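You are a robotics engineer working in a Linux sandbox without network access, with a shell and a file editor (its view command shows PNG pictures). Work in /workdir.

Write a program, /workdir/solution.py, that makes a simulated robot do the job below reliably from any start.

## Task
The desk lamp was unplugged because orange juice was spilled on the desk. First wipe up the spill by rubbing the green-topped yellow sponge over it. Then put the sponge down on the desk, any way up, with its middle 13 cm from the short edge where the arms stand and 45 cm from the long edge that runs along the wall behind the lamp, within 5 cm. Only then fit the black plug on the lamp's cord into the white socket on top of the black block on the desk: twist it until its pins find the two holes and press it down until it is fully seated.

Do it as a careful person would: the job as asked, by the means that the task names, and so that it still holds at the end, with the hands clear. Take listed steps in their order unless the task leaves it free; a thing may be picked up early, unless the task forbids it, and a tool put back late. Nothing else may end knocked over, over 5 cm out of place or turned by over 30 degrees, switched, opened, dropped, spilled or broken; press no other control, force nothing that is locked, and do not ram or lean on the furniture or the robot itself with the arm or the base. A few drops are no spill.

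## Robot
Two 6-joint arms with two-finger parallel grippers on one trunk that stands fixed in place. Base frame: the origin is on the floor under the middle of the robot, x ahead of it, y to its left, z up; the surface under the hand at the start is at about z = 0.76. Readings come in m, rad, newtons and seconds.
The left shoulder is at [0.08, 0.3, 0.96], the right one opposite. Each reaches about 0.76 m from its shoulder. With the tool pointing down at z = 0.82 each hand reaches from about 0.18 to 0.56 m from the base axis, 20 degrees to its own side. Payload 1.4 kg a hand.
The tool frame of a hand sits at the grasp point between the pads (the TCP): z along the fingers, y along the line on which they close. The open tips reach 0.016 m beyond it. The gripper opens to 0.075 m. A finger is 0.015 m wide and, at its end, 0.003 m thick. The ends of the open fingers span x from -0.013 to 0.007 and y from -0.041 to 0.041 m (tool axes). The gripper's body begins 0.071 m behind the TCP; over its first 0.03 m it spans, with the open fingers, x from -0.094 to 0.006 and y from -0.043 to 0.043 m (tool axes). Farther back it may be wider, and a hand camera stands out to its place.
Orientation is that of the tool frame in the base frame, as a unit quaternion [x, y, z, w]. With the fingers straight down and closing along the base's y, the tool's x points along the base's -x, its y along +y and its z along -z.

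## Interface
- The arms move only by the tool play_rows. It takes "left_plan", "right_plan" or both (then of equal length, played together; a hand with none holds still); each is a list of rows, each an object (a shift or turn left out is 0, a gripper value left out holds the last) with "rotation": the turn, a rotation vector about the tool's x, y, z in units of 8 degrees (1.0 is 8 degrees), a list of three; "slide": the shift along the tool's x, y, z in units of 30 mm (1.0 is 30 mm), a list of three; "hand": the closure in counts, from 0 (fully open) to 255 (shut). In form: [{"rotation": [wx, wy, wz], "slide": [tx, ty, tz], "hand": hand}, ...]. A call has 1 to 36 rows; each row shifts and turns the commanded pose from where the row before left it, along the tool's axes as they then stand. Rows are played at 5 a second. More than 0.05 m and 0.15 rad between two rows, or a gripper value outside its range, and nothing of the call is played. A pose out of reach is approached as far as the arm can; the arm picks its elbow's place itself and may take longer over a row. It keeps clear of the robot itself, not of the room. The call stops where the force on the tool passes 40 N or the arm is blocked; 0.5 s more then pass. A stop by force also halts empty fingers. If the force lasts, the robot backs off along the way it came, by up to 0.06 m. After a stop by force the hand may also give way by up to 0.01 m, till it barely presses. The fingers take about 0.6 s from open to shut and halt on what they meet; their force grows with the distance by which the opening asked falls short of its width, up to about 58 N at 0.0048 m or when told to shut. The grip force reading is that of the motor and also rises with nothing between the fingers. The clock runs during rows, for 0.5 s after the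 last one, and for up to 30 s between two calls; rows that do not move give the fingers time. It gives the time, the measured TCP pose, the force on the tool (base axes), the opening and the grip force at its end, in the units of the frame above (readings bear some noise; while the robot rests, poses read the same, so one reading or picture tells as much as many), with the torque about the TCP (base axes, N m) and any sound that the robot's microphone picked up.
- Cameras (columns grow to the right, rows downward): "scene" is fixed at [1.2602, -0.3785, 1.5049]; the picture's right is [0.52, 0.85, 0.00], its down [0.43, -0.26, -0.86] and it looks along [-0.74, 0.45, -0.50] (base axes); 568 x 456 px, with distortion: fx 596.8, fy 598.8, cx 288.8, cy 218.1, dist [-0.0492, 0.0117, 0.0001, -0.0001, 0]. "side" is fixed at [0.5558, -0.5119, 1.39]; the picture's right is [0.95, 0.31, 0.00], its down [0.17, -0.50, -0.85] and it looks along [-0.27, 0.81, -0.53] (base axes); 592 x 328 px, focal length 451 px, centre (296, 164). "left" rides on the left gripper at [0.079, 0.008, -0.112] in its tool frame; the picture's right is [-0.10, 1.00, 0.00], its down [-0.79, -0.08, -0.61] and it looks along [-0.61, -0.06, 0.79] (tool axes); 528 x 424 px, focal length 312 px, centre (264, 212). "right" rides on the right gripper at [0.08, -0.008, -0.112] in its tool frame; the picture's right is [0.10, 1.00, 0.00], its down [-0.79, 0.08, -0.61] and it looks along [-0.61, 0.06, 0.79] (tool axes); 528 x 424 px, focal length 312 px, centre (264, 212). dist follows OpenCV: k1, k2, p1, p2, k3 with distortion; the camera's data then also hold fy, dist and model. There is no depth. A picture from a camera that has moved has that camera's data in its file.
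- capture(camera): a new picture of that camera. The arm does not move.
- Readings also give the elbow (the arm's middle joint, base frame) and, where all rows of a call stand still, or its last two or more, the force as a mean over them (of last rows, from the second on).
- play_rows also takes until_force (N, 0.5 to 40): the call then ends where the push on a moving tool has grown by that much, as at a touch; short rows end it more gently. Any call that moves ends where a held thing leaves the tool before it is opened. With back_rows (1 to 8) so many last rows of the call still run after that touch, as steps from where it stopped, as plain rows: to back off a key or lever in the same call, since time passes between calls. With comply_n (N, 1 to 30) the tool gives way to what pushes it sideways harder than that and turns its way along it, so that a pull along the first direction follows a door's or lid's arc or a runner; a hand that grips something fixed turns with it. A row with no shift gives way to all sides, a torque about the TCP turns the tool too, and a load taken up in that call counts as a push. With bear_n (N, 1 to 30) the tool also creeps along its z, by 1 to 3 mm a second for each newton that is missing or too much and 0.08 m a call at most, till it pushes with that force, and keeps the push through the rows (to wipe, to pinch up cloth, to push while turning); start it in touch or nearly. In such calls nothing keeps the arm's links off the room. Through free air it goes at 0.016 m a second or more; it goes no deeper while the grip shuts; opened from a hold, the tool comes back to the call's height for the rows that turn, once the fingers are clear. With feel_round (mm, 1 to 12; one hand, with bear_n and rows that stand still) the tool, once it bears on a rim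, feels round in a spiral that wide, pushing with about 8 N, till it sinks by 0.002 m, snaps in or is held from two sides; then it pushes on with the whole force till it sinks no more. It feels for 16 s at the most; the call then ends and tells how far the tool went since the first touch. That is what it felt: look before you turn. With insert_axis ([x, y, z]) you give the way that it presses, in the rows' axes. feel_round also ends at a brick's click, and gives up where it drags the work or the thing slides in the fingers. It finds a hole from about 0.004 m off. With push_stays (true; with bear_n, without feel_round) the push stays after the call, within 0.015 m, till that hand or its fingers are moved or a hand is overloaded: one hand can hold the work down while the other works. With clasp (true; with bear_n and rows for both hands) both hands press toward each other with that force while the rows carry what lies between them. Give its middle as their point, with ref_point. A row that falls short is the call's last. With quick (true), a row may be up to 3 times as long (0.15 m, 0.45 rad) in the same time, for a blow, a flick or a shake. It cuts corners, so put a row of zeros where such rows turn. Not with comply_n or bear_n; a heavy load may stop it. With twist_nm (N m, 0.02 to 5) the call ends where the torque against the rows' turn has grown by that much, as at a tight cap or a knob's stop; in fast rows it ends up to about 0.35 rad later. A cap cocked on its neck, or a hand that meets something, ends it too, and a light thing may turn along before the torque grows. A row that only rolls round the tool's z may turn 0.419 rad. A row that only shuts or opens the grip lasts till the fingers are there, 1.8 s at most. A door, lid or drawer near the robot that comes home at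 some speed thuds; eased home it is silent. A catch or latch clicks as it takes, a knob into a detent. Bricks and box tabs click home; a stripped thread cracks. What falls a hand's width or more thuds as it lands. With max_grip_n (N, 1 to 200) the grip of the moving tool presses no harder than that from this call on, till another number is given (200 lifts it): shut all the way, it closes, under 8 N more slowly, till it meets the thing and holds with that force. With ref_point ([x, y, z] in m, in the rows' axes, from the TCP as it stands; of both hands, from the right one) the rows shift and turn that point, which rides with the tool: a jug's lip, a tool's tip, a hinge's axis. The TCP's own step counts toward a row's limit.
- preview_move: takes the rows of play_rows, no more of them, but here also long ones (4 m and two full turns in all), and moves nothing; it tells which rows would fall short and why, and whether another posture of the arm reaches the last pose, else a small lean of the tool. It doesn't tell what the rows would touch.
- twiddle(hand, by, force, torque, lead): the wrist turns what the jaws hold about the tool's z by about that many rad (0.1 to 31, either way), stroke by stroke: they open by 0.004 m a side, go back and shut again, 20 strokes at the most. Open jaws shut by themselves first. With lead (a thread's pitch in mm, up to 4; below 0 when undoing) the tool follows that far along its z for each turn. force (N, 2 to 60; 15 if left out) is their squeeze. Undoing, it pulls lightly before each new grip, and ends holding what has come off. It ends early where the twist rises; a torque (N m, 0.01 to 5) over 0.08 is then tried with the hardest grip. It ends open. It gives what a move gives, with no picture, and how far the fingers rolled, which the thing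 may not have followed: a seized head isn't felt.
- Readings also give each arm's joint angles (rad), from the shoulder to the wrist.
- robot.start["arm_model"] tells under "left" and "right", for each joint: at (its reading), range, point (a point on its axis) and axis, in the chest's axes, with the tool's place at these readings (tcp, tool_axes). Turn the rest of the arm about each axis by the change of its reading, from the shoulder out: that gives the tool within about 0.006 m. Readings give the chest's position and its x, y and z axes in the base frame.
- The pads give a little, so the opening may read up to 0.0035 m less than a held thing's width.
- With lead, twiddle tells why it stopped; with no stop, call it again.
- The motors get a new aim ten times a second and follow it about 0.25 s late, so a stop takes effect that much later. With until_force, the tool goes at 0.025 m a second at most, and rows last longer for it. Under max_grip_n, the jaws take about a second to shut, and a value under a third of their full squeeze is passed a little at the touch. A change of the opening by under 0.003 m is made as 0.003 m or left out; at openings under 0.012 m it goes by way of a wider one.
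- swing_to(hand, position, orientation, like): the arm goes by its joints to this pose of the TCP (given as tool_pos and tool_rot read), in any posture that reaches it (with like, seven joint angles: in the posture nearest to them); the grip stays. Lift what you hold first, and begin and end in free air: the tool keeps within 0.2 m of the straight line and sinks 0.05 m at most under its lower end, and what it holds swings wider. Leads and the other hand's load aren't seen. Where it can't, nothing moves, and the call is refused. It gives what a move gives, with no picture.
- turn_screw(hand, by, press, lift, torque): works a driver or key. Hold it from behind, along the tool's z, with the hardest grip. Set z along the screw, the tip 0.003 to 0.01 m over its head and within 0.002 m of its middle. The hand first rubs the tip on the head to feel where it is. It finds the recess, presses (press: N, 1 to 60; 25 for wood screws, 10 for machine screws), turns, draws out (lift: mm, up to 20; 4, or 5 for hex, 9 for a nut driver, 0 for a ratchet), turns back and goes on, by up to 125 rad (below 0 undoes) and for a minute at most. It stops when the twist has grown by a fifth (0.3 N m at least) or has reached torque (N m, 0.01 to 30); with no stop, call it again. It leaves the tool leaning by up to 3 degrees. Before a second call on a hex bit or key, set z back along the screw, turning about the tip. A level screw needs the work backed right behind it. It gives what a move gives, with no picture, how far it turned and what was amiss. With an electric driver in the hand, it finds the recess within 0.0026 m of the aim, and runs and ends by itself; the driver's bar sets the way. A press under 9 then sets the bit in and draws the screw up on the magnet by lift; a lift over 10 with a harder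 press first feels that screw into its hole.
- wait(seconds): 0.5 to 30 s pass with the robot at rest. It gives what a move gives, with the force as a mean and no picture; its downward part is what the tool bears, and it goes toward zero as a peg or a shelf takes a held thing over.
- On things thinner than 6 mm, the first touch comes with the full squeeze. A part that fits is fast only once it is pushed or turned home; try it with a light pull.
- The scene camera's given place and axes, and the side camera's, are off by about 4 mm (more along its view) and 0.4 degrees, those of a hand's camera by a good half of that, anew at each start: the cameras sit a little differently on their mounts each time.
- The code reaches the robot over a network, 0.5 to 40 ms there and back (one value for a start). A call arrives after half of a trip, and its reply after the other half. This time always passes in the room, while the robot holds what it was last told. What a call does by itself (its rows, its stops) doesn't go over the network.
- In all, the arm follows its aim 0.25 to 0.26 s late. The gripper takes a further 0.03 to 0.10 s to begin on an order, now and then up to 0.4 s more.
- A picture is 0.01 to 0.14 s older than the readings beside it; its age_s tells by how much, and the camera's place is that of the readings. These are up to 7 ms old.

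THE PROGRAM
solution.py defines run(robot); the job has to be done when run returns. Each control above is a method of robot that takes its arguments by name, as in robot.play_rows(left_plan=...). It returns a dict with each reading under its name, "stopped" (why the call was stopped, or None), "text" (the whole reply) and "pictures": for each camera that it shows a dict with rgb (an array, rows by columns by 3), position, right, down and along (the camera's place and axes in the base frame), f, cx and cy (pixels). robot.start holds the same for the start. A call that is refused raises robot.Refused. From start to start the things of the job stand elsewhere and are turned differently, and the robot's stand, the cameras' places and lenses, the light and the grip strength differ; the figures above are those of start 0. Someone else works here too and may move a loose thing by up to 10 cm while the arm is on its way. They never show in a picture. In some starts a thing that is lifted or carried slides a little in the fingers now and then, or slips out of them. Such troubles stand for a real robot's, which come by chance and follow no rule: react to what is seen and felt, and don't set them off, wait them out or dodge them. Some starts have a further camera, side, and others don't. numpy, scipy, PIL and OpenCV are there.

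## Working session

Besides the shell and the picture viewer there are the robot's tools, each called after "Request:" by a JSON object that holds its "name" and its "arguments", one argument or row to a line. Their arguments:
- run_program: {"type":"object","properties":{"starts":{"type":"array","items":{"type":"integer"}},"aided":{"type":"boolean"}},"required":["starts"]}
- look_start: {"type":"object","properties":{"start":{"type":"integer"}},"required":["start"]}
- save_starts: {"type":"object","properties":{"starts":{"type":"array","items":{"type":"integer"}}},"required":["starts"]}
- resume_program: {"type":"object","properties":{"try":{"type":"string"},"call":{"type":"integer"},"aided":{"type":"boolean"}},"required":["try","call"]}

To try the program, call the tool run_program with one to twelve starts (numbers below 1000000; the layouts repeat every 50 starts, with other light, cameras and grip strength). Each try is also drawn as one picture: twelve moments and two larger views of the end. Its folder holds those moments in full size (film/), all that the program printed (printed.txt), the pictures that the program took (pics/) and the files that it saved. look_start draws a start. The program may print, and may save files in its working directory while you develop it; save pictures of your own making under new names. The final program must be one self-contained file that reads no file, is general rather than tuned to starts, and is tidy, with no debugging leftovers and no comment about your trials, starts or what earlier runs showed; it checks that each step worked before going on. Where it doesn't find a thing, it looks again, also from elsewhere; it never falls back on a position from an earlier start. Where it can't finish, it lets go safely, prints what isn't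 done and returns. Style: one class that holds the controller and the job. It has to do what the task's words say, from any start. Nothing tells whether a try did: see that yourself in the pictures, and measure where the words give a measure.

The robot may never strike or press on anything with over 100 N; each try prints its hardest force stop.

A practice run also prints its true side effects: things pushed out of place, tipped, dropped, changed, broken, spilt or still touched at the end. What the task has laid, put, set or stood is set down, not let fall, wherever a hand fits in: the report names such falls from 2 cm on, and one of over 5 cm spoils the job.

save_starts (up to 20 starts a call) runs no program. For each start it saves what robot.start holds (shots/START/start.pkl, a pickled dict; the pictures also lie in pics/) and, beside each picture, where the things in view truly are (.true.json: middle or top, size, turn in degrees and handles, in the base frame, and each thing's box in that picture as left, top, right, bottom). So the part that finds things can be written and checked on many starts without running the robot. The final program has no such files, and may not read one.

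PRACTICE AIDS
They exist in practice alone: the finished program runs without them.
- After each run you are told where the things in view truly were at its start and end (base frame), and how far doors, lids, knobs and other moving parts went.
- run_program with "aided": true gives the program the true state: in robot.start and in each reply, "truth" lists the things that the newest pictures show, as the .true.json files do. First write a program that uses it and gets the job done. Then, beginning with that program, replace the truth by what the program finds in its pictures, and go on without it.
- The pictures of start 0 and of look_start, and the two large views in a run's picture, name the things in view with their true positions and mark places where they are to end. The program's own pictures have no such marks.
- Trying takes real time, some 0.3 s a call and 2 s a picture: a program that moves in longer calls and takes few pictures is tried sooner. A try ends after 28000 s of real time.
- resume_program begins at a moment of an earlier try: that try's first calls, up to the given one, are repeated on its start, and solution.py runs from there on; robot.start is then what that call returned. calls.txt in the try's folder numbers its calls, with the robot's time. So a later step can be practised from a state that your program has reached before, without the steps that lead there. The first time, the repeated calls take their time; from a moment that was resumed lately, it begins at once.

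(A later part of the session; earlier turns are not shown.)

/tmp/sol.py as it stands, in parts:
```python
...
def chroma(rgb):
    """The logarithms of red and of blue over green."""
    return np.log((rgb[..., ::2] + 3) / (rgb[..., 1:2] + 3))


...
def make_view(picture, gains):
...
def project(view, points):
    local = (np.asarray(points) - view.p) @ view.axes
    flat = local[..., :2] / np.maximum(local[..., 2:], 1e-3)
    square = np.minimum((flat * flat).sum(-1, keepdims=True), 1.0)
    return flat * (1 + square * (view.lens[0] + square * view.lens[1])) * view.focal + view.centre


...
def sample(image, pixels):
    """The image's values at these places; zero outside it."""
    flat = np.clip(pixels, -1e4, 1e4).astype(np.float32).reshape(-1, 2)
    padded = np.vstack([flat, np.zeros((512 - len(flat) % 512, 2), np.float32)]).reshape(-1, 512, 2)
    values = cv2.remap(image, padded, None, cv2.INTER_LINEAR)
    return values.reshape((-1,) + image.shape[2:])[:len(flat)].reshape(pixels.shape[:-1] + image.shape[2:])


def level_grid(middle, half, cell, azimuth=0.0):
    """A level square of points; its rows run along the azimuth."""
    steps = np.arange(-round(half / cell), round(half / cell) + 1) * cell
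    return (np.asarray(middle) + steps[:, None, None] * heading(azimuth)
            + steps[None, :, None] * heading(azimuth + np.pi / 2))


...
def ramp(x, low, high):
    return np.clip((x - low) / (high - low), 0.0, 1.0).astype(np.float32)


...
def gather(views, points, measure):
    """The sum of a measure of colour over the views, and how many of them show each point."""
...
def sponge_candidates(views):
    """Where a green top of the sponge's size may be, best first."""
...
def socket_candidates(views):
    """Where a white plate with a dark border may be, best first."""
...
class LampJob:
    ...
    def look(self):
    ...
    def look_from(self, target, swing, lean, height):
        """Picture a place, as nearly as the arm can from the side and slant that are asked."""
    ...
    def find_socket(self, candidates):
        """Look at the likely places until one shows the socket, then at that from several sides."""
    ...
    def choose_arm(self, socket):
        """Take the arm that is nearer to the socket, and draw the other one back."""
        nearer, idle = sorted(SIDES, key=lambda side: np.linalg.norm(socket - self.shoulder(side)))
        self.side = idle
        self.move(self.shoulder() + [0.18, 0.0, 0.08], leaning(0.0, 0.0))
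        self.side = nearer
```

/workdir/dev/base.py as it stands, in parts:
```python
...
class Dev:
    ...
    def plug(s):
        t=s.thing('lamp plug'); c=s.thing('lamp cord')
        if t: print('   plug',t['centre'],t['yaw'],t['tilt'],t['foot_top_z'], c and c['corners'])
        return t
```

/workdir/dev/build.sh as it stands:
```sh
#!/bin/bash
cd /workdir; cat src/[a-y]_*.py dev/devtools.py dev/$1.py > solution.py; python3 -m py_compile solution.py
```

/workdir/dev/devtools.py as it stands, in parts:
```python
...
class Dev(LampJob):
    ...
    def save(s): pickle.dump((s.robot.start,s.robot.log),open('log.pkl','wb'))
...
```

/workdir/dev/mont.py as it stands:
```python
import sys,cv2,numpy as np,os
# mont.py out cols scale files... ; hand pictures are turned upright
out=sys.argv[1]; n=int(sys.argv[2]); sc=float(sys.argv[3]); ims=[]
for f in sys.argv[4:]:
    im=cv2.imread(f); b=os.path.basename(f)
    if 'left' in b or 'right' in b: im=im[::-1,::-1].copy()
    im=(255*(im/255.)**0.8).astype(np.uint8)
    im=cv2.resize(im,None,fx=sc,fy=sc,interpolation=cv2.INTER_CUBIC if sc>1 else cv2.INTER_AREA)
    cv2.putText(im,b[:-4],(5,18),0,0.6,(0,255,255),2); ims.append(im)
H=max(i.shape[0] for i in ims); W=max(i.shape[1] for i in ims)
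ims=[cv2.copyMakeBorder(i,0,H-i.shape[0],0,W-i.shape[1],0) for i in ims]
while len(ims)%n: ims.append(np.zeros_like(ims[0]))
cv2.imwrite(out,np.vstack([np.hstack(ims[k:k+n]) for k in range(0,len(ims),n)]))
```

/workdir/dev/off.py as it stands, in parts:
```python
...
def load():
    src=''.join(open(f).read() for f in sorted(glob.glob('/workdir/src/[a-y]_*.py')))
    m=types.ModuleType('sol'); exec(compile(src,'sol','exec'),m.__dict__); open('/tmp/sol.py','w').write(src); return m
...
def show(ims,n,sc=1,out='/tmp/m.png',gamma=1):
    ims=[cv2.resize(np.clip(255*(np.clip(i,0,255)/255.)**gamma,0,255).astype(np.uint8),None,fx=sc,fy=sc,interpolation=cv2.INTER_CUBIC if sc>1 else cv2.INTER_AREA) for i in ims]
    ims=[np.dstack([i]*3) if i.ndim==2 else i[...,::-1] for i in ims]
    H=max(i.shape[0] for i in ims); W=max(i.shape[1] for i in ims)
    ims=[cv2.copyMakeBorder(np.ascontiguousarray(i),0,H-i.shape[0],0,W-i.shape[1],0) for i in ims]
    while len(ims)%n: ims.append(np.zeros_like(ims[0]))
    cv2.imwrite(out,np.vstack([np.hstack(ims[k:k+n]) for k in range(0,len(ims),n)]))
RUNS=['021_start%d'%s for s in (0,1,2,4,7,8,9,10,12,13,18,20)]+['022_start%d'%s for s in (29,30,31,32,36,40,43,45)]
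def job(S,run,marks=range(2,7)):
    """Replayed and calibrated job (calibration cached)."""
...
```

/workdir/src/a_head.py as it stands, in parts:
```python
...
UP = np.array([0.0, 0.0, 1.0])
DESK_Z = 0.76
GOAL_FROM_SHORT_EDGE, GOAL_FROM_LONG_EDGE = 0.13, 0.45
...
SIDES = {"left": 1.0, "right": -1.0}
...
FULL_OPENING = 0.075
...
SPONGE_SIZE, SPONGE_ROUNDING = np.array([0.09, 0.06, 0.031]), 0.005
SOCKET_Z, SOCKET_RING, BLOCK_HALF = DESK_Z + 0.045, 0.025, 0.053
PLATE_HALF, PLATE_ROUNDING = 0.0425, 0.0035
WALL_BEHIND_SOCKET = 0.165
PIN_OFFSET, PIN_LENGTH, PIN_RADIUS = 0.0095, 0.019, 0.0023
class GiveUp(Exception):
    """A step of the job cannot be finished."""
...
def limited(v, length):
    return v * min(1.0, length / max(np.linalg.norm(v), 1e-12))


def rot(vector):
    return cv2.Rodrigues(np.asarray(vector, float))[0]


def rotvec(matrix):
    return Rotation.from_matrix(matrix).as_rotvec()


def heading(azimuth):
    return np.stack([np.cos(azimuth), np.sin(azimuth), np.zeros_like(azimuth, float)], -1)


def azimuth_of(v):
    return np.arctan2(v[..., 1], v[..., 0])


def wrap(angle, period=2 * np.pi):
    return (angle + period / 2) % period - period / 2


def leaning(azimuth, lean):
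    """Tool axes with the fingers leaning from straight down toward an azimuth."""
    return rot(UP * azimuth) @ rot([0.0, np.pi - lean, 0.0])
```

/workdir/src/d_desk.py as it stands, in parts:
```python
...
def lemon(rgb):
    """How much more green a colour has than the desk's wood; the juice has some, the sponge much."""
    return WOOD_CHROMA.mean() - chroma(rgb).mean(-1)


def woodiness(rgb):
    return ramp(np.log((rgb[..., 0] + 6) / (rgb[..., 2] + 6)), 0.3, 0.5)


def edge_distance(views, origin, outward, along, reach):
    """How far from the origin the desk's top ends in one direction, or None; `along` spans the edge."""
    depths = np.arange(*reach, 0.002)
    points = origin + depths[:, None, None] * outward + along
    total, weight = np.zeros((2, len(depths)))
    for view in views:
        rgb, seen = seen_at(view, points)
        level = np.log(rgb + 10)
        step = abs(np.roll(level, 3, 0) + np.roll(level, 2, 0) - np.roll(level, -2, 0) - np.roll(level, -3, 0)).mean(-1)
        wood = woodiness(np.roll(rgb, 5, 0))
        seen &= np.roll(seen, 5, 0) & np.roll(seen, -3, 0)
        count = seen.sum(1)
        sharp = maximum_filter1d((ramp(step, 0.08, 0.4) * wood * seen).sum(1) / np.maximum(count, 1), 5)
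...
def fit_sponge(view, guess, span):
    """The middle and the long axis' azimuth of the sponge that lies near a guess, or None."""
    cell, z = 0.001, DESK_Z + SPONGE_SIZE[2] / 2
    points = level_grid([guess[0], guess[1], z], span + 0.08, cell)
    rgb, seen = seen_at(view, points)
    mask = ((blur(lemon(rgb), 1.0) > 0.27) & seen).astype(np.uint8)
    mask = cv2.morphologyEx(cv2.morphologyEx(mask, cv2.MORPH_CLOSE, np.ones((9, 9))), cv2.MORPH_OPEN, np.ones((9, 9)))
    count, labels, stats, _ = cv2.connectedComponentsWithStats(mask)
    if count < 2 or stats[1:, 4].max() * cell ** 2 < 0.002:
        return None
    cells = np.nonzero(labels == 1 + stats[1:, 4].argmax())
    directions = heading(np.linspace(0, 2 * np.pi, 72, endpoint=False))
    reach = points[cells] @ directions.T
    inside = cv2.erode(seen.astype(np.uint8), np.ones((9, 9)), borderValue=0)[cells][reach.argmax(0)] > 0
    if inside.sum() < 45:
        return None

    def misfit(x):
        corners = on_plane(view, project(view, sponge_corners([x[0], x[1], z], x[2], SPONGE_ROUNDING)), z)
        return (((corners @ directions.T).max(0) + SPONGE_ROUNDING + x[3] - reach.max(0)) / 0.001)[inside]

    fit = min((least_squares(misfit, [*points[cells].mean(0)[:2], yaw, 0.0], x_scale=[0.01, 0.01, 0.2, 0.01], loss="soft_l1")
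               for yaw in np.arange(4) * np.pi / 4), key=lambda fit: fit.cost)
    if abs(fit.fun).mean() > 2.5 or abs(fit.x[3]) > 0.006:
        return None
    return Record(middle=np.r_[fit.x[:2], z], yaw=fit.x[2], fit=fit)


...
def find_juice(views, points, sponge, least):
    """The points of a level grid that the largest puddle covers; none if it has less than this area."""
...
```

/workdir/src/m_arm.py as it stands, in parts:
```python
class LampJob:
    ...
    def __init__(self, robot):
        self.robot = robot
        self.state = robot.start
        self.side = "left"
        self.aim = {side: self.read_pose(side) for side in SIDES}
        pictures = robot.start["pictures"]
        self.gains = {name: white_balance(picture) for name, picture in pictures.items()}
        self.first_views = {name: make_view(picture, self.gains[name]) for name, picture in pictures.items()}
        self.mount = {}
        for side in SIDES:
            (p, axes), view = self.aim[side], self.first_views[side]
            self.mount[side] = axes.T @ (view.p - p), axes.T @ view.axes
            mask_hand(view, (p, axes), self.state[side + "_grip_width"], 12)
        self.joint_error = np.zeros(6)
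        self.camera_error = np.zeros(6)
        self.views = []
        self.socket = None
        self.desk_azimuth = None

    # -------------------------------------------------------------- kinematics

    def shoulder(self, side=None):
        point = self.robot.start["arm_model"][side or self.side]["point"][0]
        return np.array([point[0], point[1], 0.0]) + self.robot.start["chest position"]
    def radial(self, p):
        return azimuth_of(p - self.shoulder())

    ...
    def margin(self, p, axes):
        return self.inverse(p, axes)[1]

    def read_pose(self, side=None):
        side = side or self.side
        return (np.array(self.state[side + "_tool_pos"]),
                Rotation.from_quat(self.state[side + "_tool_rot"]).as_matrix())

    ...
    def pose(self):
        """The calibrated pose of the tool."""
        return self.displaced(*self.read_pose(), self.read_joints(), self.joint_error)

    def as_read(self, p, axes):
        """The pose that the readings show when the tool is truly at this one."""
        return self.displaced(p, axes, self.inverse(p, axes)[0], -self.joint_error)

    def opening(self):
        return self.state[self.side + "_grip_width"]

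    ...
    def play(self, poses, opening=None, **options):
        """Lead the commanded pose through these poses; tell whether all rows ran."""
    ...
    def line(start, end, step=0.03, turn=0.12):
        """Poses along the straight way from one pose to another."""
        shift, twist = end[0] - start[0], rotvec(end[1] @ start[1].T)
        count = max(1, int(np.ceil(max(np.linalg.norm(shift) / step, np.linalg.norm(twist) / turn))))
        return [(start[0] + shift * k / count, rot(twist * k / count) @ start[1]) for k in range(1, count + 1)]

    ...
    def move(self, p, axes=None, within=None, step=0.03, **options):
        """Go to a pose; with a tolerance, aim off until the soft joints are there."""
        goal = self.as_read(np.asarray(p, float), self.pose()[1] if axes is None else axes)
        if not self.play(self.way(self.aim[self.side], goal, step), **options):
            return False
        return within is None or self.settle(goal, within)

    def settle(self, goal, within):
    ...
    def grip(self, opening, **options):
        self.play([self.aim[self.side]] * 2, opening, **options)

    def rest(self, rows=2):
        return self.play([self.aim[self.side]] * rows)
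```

View /tmp/m.png

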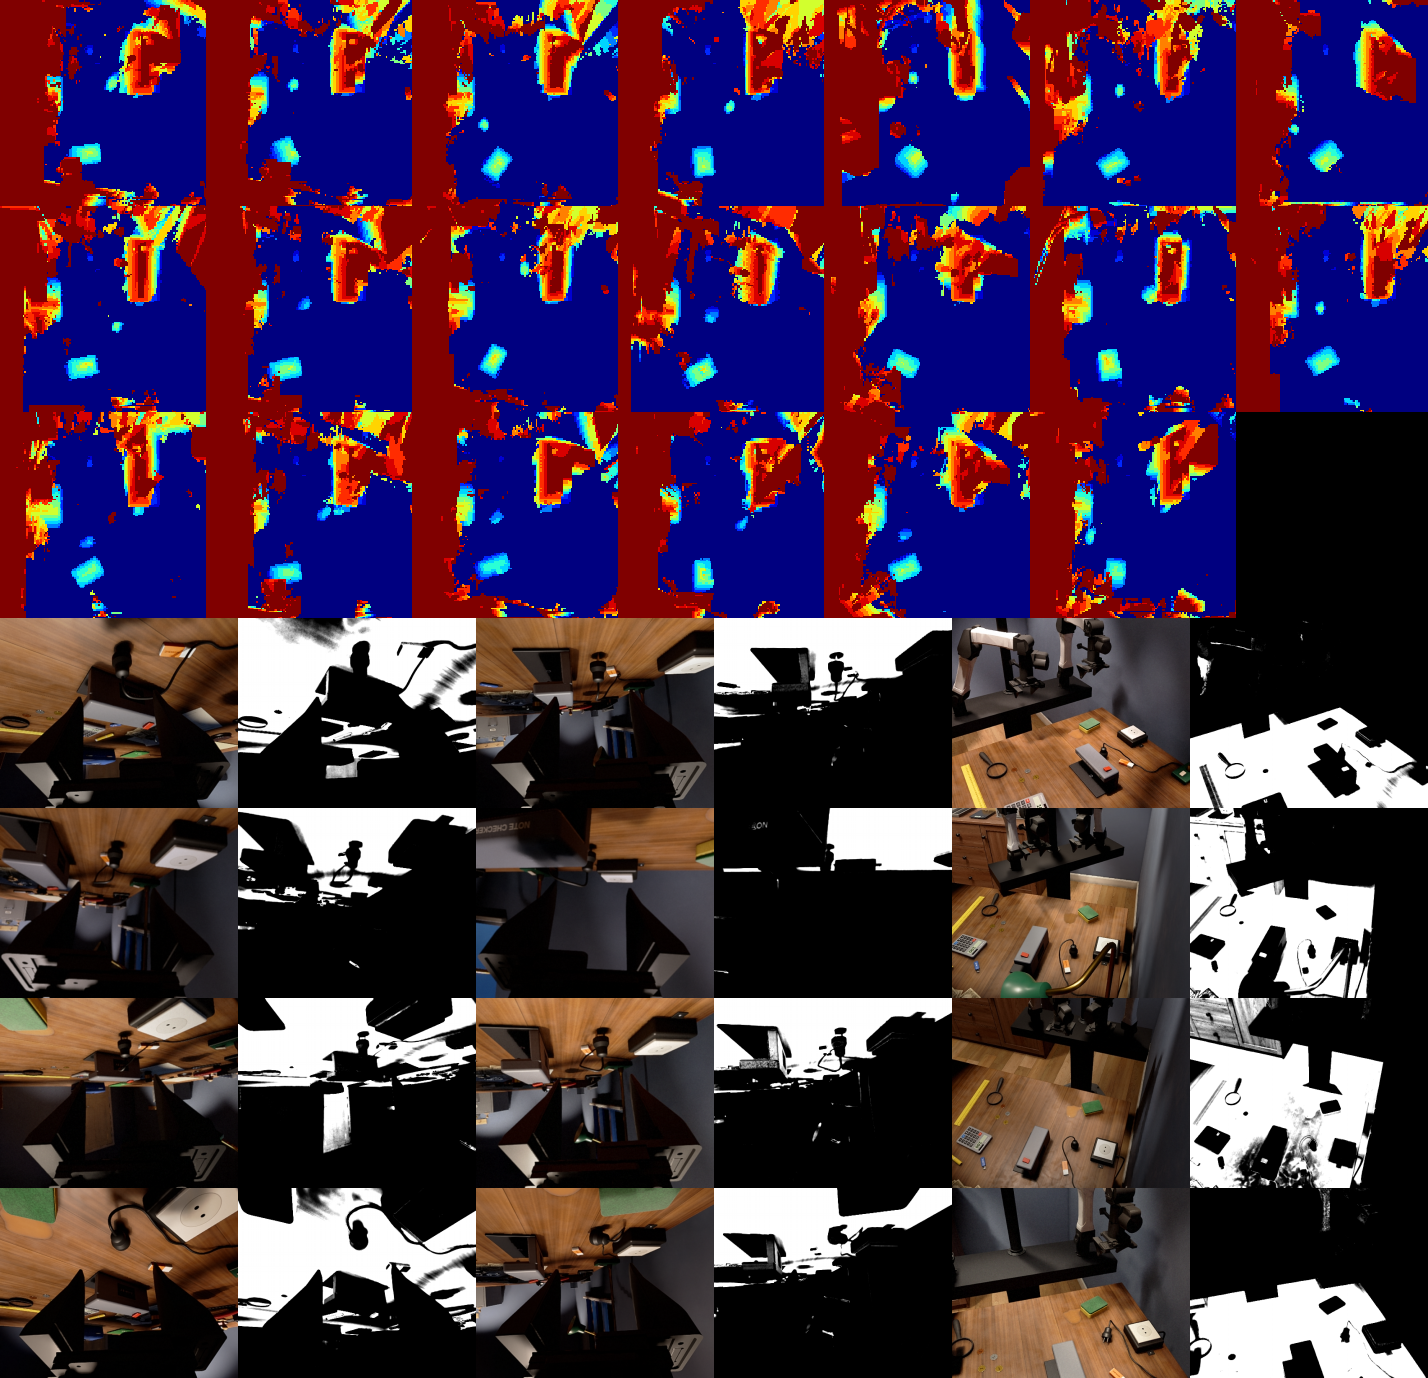

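```bash
cd /workdir && python3 - <<'E'
s=open('src/d_desk.py').read()
s=s.replace('''def woodiness(rgb):
    return ramp(np.log((rgb[..., 0] + 6) / (rgb[..., 2] + 6)), 0.3, 0.5)
''','''def woodiness(rgb):
    red, blue = np.moveaxis(chroma(rgb), -1, 0)
    return ramp(red - blue, 0.35, 0.5) * ramp(red, 0.1, 0.2) * ramp(blue, -0.1, -0.2) * ramp(rgb[..., 0], 35, 65)


def bulky_things(views, points):
    """The cells of a grid on the desk that things wider than a hand cover."""
    wood, weight = gather(views, points, woodiness)
    covered = ((wood + 0.3) / (weight + 1) < 0.3).astype(np.uint8)
    return cv2.morphologyEx(covered, cv2.MORPH_OPEN, np.ones((11, 11))) > 0


def box_distance(points, middle, yaw, half):
    beyond = abs((points - middle) @ rot(UP * yaw)) - half
    return np.linalg.norm(np.maximum(beyond, 0), axis=-1) + np.minimum(beyond.max(-1), 0)
''')
s=s.replace("return Record(middle=np.r_[fit.x[:2], z], yaw=fit.x[2], fit=fit)","return Record(middle=np.r_[fit.x[:2], z], yaw=fit.x[2])")
open('src/d_desk.py','w').write(s)

s=open('src/a_head.py').read()
s=s.replace('''GAZE = ''','''# Balls (x, y, z, radius) that cover a finger, and the rest of the hand with its camera.
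FINGER_BALLS = np.array([[0.001, 0.0015, 0.012, 0.004], [0.0, 0.004, -0.008, 0.007], [-0.004, 0.009, -0.025, 0.01],
                         [-0.007, 0.012, -0.042, 0.013], [-0.008, 0.013, -0.062, 0.015], [-0.025, 0.003, -0.012, 0.005],
                         [-0.05, 0.005, -0.036, 0.007], [-0.085, 0.006, -0.068, 0.009]])
HAND_BALLS = np.array([[x, y, -0.091, 0.021] for x in (-0.074, -0.044, -0.014) for y in (-0.028, 0.0, 0.028)]
                      + [[-0.044, 0.0, -0.13, 0.04], [-0.044, 0.0, -0.17, 0.045], [0.04, 0.0, -0.125, 0.016],
                         [0.079, -0.015, -0.112, 0.02], [0.079, 0.015, -0.112, 0.02]])
GAZE = ''')
s=s.replace("WALL_BEHIND_SOCKET = 0.165","WALL_BEHIND_SOCKET, BULKY_HEIGHT = 0.165, 0.092")
s=s.replace('''    return rot(UP * azimuth) @ rot([0.0, np.pi - lean, 0.0])
''','''    azimuth, lean = np.broadcast_arrays(np.asarray(azimuth, float), lean)
    z = heading(azimuth) * np.sin(lean)[..., None] - UP * np.cos(lean)[..., None]
    y = heading(azimuth + np.pi / 2)
    return np.stack([np.cross(y, z), y, z], -1)
''')
open('src/a_head.py','w').write(s)

s=open('src/m_arm.py').read()
s=s.replace('''        self.desk_azimuth = None
''','''        self.desk_azimuth = None
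        self.corner = None
        self.bulky = None
        self.sponge = None
        self.plug = None
''')
open('src/m_arm.py','w').write(s)
E
cat > src/o_room.py <<'E'

    # -------------------------------------------------------------------- room

    def desk_axes(self):
        """Along the desk away from the arms, and across it toward the wall."""
        return heading(self.desk_azimuth), heading(self.desk_azimuth + np.pi / 2)

    def fixed_views(self):
        return [view for name, view in self.first_views.items() if name not in SIDES]

    def find_corner(self):
        """Measure where the desk's short edge meets the long edge by the wall."""
        along, across = self.desk_axes()
        origin = np.r_[self.socket[:2], DESK_Z]
        beside = np.r_[np.linspace(-0.28, -0.09, 35), np.linspace(0.11, 0.22, 25)]
        for target in (origin - 0.3 * along - 0.3 * across, origin - 0.3 * along, origin - 0.15 * along):
            self.look_from(target, 0, 0, 0.99)
            views = self.views + self.fixed_views()
            long = edge_distance(views, origin, across, np.outer(beside, along), (0.04, 0.3))
            short = edge_distance(views, origin, -along, np.outer(np.linspace(-0.5, 0.03, 60), across), (0.1, 0.6))
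            if long and short:
                self.corner = origin + long * across - short * along
                return
        raise GiveUp("the desk's edges were not found")

    def map_desk(self):
        """Keep how far each place on the desk is from bulky things other than the socket and the sponge."""
        along, across = self.desk_axes()
        points = level_grid(self.corner + 0.35 * (along - across) + 0.005 * UP, 0.35, 0.005, self.desk_azimuth)
        bulky = bulky_things(self.views + self.fixed_views(), points) & (self.block_distance(points) > 0.05)
        bulky &= box_distance(points, self.sponge.middle, self.sponge.yaw, SPONGE_SIZE / 2) > 0.04
        self.bulky = 0.005 * cv2.distanceTransform((~bulky).astype(np.uint8), cv2.DIST_L2, 3)

    def block_distance(self, points):
        rise = (SOCKET_Z - DESK_Z) * UP
        return np.minimum(box_distance(points, self.socket - rise, self.desk_azimuth, rise + [PLATE_HALF, PLATE_HALF, 0]),
                          box_distance(points, self.socket - 1.16 * rise, self.desk_azimuth, rise + [BLOCK_HALF, BLOCK_HALF, 0]))

    def room_distance(self, points, sponge=True):
        """How far points are from the wall and from what stands on the desk, the plug aside."""
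        along, across = self.desk_axes()
        cells = np.clip(np.rint(np.stack([(points - self.corner) @ along, (points - self.corner) @ across + 0.7]) / 0.005), 0, 140)
        beside = self.bulky[tuple(cells.astype(int))]
        distances = [np.hypot(beside, np.maximum(points[..., 2] - DESK_Z - BULKY_HEIGHT, 0)), self.block_distance(points),
                     WALL_BEHIND_SOCKET - (points - self.socket) @ across]
        if sponge:
            distances.append(box_distance(points, self.sponge.middle, self.sponge.yaw, SPONGE_SIZE / 2))
        return np.min(distances, 0)

    @staticmethod
    def hand_balls(p, axes, opening):
        """The centres and radii of balls that cover the hand at these poses; the two fingertips come first."""
        finger = FINGER_BALLS + [0.0, opening / 2, 0.0, 0.0]
        balls = np.vstack([np.stack([finger, finger * [1, -1, 1, 1]], 1).reshape(-1, 4), HAND_BALLS])
        return np.asarray(p)[..., None, :] + balls[:, :3] @ np.swapaxes(axes, -1, -2), balls[:, 3]

    def clearance(self, p, axes, opening, sponge=True, plug=False):
        """How far the hand stays from the room; its fingers may come down to the desk."""
        centres, radii = self.hand_balls(p, axes, opening)
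        distance = self.room_distance(centres, sponge)
        above = centres[..., 2] - DESK_Z + 0.008 * (np.arange(len(radii)) < 2 * len(FINGER_BALLS))
        if plug and self.plug is not None:
            distance = np.minimum(distance, box_distance(centres, np.r_[self.plug[:2], DESK_Z], 0.0, [0.025, 0.025, 0.09]))
        return (np.minimum(distance, above) - radii).min(-1)
E
cat > src/p_sponge.py <<'E'

    # -------------------------------------------------------- sponge and spill

    def find_sponge(self, guess):
        """Look for the sponge where it was last thought to be, then wherever the other cameras show it."""
        for attempt, swing in enumerate((0, -40, 30, 0, -40, 30)):
            view = self.look_from([guess[0], guess[1], DESK_Z], swing, 0, 0.99 if attempt % 3 == 0 else 0.96)
            sponge = view and fit_sponge(view, guess, 0.13)
            if sponge:
                self.sponge = sponge
                return view
            views = [self.look_fixed(name) for name in self.first_views if name not in SIDES]
            guess = sponge_candidates(views + [view] * (view is not None))[attempt // 4][0]
        raise GiveUp("the sponge was not found")

    def look_fixed(self, name):
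        return make_view(self.robot.capture(camera=name)["pictures"][name], self.gains[name])

    def sponge_goal(self):
        along, across = self.desk_axes()
        return self.corner + GOAL_FROM_SHORT_EDGE * along - GOAL_FROM_LONG_EDGE * across + UP * SPONGE_SIZE[2] / 2

    def best_azimuth(self, places, lean, near):
        """The azimuth in which the hand, holding the sponge, best reaches all of these places, and its merit."""
        azimuths = self.radial(places[0]) + np.radians(np.arange(-90, 91, 10))
        axes = leaning(azimuths, lean)[:, None]
        merit = np.minimum(self.margin(places, axes) / 0.25, self.clearance(places, axes, 0.05, False, True) / 0.015)
        merit = np.minimum(merit.min(1), 1.0) - 0.05 * abs(wrap(azimuths - near)) - 0.1 * abs(azimuths - azimuths[9])
        return azimuths[merit.argmax()], merit.max()

    def plan_sponge(self, errands):
        """The pose in which to take the sponge by its long sides so that the hand also reaches these places."""
        plans = []
        for flip, lean, shift in product((0.0, np.pi), np.radians(np.arange(0, 51, 5)), (0.0, 0.012)):
            azimuth = self.sponge.yaw + flip
            axes = leaning(azimuth, lean)
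            offset = UP * (0.016 * np.cos(lean) - 0.005) - heading(azimuth) * (0.01 * np.sin(lean) + shift)
            way = self.sponge.middle + offset + np.outer([0.0, 0.07], UP)
            merits = [self.margin(way, axes).min() / 0.2, self.clearance(way, axes, FULL_OPENING, False, True).min() / 0.012]
            for place in errands:
                nearer = np.r_[place[:2], way[0, 2]] - heading(self.radial(place)) * (0.01 * np.sin(lean) + shift)
                merits.append(self.best_azimuth(nearer[None], lean, self.radial(place))[1])
            plans.append((min(*merits, 1.0) + 0.2 * min(merits[0], 1.0) - 0.15 * abs(lean - 0.45) - 8 * shift, flip, lean, offset))
        _, flip, lean, offset = max(plans, key=lambda plan: plan[0])
        return Record(azimuth=self.sponge.yaw + flip, lean=lean, offset=offset)

    def take_sponge(self, errands):
        """Pick the sponge up; tell how it sits in the hand."""
        for attempt in range(6):
            if attempt:
                self.find_sponge(self.sponge.middle)
            plan = self.plan_sponge(errands)
            axes = leaning(plan.azimuth, plan.lean)
            self.travel(self.sponge.middle + plan.offset + 0.07 * UP, axes, opening=FULL_OPENING, within=0.004)
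            seen = fit_sponge(self.look(), self.sponge.middle, 0.05)
            if seen is None or np.linalg.norm(seen.middle - self.sponge.middle) > 0.02:
                continue
            turn = wrap(seen.yaw - plan.azimuth, np.pi)
            self.sponge, axes = seen, rot(UP * turn) @ axes
            p = seen.middle + rot(UP * turn) @ plan.offset
            if self.creep(p + 0.036 * UP, axes, 0.002) and self.creep(p, axes, 0.003):
                self.grip(0.0, max_grip_n=SPONGE_GRIP)
                if 0.02 < self.opening() < 0.064:
                    p, axes = self.pose()
                    return Record(lean=plan.lean, opening=self.opening(), middle=axes.T @ (seen.middle - p))
            self.let_go()
        raise GiveUp("the sponge could not be picked up")

    def holding(self, hold):
        return abs(self.opening() - hold.opening) < 0.01

    def wipe(self, hold, juice):
        """Rub the sponge to and fro over the juice; tell whether it stayed in the hand."""
        middle = np.r_[(juice.min(0) + juice.max(0))[:2] / 2, DESK_Z + SPONGE_SIZE[2] / 2]
        around = middle + 0.03 * heading(np.arange(4) * np.pi / 2)
        azimuth, _ = self.best_azimuth(around, hold.lean, azimuth_of(self.pose()[1][:, 1]) - np.pi / 2)
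        axes, frame = leaning(azimuth, hold.lean), rot(UP * azimuth)
        local = (juice - middle) @ frame
        low, high = local.min(0), local.max(0)
        length = max((high[0] - low[0]) / 2 - 0.02, 0.012)
        lanes = (low[0] + high[0]) / 2 + np.array([-length, length])
        stops = [middle + frame @ [lane, side, 0.0] - axes @ hold.middle
                 for lane in lanes for side in (low[1], high[1], low[1])]
        return stops, axes
E
cat >> src/m_arm.py <<'E'

    def creep(self, p, axes, within, **options):
        """A short, slow move that keeps the lead which the soft joints needed so far."""
        goal, now, aim = self.as_read(p, axes), self.read_pose(), self.aim[self.side]
        lead = limited(aim[0] - now[0], 0.02)
        twist = limited(rotvec(aim[1] @ now[1].T), 0.1)
        return (self.play(self.line(aim, (goal[0] + lead, rot(twist) @ goal[1]), 0.012), **options)
                and self.settle(goal, within))

    def travel(self, p, axes, height=SAFE_Z, **options):
        """Go up, over and down to a pose."""
        start, held = self.pose()
        if np.linalg.norm((p - start)[:2]) > 0.03 or np.linalg.norm(rotvec(axes @ held.T)) > 0.3:
            if start[2] < height - 0.015:
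                self.move(np.r_[start[:2], height], held)
            if p[2] < height - 0.015:
                self.move(np.r_[p[:2], height], axes)
        return self.move(p, axes, **options)

    def let_go(self, opening=FULL_OPENING):
        """Stop pressing, open the fingers, and rise."""
        p, axes = self.pose()
        self.move(p, axes)
        self.grip(opening)
        self.move(np.r_[p[:2], max(p[2], SAFE_Z)], axes)
E
sed -i 's/^DESK_Z = 0.76/DESK_Z, SAFE_Z = 0.76, 0.9/; s/^WOOD_CHROMA/SPONGE_GRIP = 12.0\nWOOD_CHROMA/' src/a_head.py
cat > dev/e11.py <<'E'
def run(robot):
    d=Dev(robot)
    try:
        V=list(d.first_views.values()); sp=sponge_candidates(V)[0][0]
        C=[c for c,_ in socket_candidates(V) if np.linalg.norm(c-sp)<0.45]
        d.choose_arm(C[0]); d.find_socket(C); d.find_sponge(sp); d.find_corner(); d.map_desk()
        G=level_grid(np.r_[d.sponge.middle[:2],DESK_Z],0.2,0.002,d.desk_azimuth)
        J=find_juice(d.views[-2:]+d.fixed_views(),G,d.sponge,0.001); print('corner',d.corner,'juice',J.min(0),J.max(0))
        hold=d.take_sponge([J.mean(0),d.sponge_goal()]); d.show('took','sponge'); print(hold)
        stops,axes=d.wipe(hold,J)
        p,a=d.pose(); d.move(p+0.03*UP,a); d.show('lift','sponge')
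        d.move(stops[0]+0.03*UP,axes); d.look(); d.show('over','sponge')
        for depth in (0.005,0.02):
            d.move(stops[0]-depth*UP,axes,step=0.012); d.rest(); d.show('down','sponge')
            for q in stops[1:]:
                d.move(q-depth*UP,axes,step=0.015); d.show('wipe','sponge')
            d.look()
            d.move(stops[-1]+0.12*UP-0.08*d.desk_axes()[1],axes); d.look(); d.look_fixed('scene'); d.move(stops[0]+0.03*UP,axes)
    finally: d.save()
E
bash dev/build.sh e11
```

```text
(no output)
```

Request:
{"name": "run_program", "arguments": {
  "starts": [1],
  "aided": true
}}

```text
start 1: the program ran to its end; ended at 66 s after 56 calls; force stops 0; side effects: sponge is still touched; picture: runs/023_start1/film.png
truly, at the start (base frame, m): sponge middle [0.346, 0.269, 0.776]; desk middle [1.135, -0.18, 0.38], turned 0.0 degrees; lamp plug middle [0.557, 0.251, 0.789], turned -30.0 degrees; desk socket middle [0.53, 0.38, 0.794], turned 0.0 degrees; coin middle [0.465, -0.14, 0.761], turned 50.0 degrees; coin middle [0.43, -0.185, 0.761], turned 150.0 degrees; coin middle [0.515, -0.125, 0.761], turned 100.0 degrees; magnifying glass middle [0.35, -0.26, 0.769], turned 12.0 degrees; coin middle [0.5, -0.18, 0.761], turned 0.0 degrees; note checker middle [0.63, 0.07, 0.804], turned 0.0 degrees
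truly, at the end (base frame, m): sponge middle [0.309, 0.14, 0.798]; desk middle [1.135, -0.18, 0.38], turned 0.0 degrees; lamp plug middle [0.557, 0.251, 0.789], turned -30.0 degrees; desk socket middle [0.53, 0.38, 0.794], turned 0.0 degrees; magnifying glass middle [0.35, -0.26, 0.769], turned 12.0 degrees; coin middle [0.465, -0.14, 0.761], turned 50.0 degrees; note checker middle [0.63, 0.07, 0.804], turned 0.0 degrees; coin middle [0.43, -0.185, 0.761], turned 150.0 degrees; coin middle [0.515, -0.125, 0.761], turned 100.0 degrees; ruler middle [0.45, -0.355, 0.761], turned 1.0 degrees; eraser middle [0.65, 0.235, 0.766], turned 25.0 degrees; coin middle [0.5, -0.18, 0.761], turned 0.0 degrees; note checker switch middle [0.7, 0.086, 0.851], turned to -12.0 degrees (shut -12.0, open 12.0); lamp cord middle [0.688, 0.288, 0.792]
truly, parts that move: note checker switch turns from -12 (shut) to 12 (open) degrees: -12 at the start, -12 to -12 on the way, -12 at the end; desk lamp switch turns from -12 (shut) to 12 (open) degrees: 12 at the start, 12 to 12 on the way, 12 at the end
corner [0.19872403 0.44440955 0.76      ] juice [0.30435723 0.13406984 0.76      ] [0.39035221 0.20406964 0.76      ]
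took t 34.3 p [0.3364 0.2668 0.7825] az 22 lean 25 F [-0.7, -0.3, 0.6] w 0.0435 6.9   ([0.346, 0.27, 0.776], None, None)
namespace(lean=np.float64(0.4363323129985824), opening=0.0435, middle=array([-0.00124933, -0.00095999,  0.00829542]))
lift t 35.8 p [0.3322 0.2678 0.8073] az 22 lean 25 F [-0.4, -0.6, -2.4] w 0.0403 7.6   ([0.341, 0.271, 0.798], None, None)
over t 37.7 p [0.2975 0.1471 0.8137] az -22 lean 25 F [-2.5, 1.6, -0.3] w 0.0403 7.0   ([0.308, 0.149, 0.803], None, None)
down t 39.9 p [0.3024 0.1422 0.7837] az -22 lean 26 F [-0.3, 1.6, 5.2] w 0.0403 8.6   ([0.313, 0.145, 0.776], None, None)
wipe t 41.6 p [0.3361 0.2049 0.7827] az -23 lean 27 F [-2.6, -1.7, 2.6] w 0.0403 7.8   ([0.346, 0.203, 0.776], None, None)
wipe t 43.4 p [0.3137 0.1481 0.7824] az -22 lean 27 F [-1.2, 3.6, 3.8] w 0.0403 7.6   ([0.326, 0.152, 0.776], None, None)
wipe t 44.7 p [0.3226 0.1457 0.779 ] az -22 lean 19 F [-10.6, 6.3, 11.0] w 0.0405 8.9   ([0.33, 0.149, 0.776], None, None)
wipe t 46.5 p [0.3758 0.1887 0.7831] az -23 lean 26 F [-2.6, -3.0, 1.7] w 0.0403 7.5   ([0.385, 0.188, 0.777], None, None)
wipe t 48.2 p [0.3533 0.1269 0.7836] az -22 lean 27 F [-2.6, 4.5, 2.8] w 0.0403 8.3   ([0.365, 0.131, 0.777], None, None)
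down t 53.9 p [0.304  0.1402 0.7779] az -22 lean 26 F [-7.2, 4.2, 22.0] w 0.0409 10.9   ([0.313, 0.142, 0.776], None, None)
wipe t 55.7 p [0.3174 0.1665 0.78  ] az -27 lean 30 F [-10.2, -9.1, 14.0] w 0.0294 8.8   ([0.325, 0.161, 0.777], None, None)
wipe t 57.4 p [0.3139 0.1546 0.778 ] az -22 lean 27 F [-6.3, 9.6, 21.6] w 0.0296 10.1   ([0.325, 0.158, 0.776], None, None)
wipe t 58.8 p [0.319  0.154  0.7779] az -23 lean 18 F [-13.0, 7.6, 29.3] w 0.0296 11.2   ([0.326, 0.157, 0.776], None, None)
wipe t 60.5 p [0.324  0.1651 0.7792] az -24 lean 21 F [-10.5, -6.4, 25.8] w 0.0292 8.2   ([0.329, 0.162, 0.777], None, None)
wipe t 62.2 p [0.3359 0.1369 0.7777] az -23 lean 22 F [-9.0, 7.1, 24.3] w 0.03 12.7   ([0.345, 0.141, 0.776], None, None)
```

```bash
cd /workdir && ls runs/023_start1/pics/*.png | tail -9 && python3 dev/mont.py /tmp/m.png 4 0.7 $(ls runs/023_start1/pics/*.png | tail -8)
```

```text
runs/023_start1/pics/026_left.png
runs/023_start1/pics/031_left.png
runs/023_start1/pics/038_left.png
runs/023_start1/pics/048_left.png
runs/023_start1/pics/050_left.png
runs/023_start1/pics/051_scene.png
runs/023_start1/pics/062_left.png
runs/023_start1/pics/064_left.png
runs/023_start1/pics/065_scene.png
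```

View /tmp/m.png

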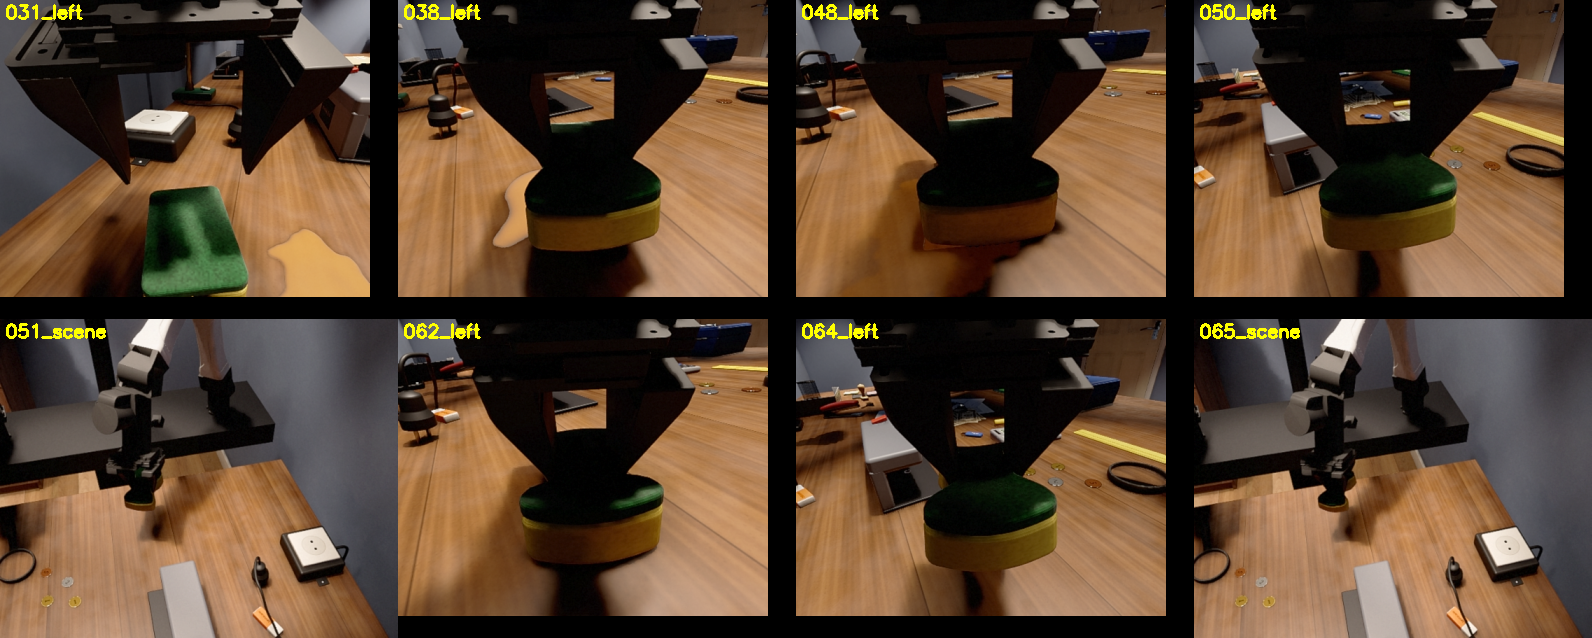

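```bash
cd /workdir && cat > /tmp/t10.py <<'E'
import sys; sys.path.insert(0,'dev')
from off import *
S=load(); ims=[]
for run in RUNS:
    d=job(S,run)
    if str(d.n) not in sys.argv[1:]: continue
    c=np.array(d.T['lamp plug']['centre'])+(d.socket-np.array(d.T['desk socket']['centre']))*[1,1,0]
    for v in d.views[7:12]:
        x=S.project(v,c); r=0.055*v.focal[0]/np.linalg.norm(c-v.p)
        g=x-np.stack(np.meshgrid(np.linspace(-r,r,150),np.linspace(-r,r,150)),-1)
        ims.append(S.sample(v.rgb,g))
show(ims,10,1,gamma=0.75)
E
python3 /tmp/t10.py 0 1 2 4 7 8 9 13 20 45 12 18 29 31 32 40
```

```text
(no output)
```

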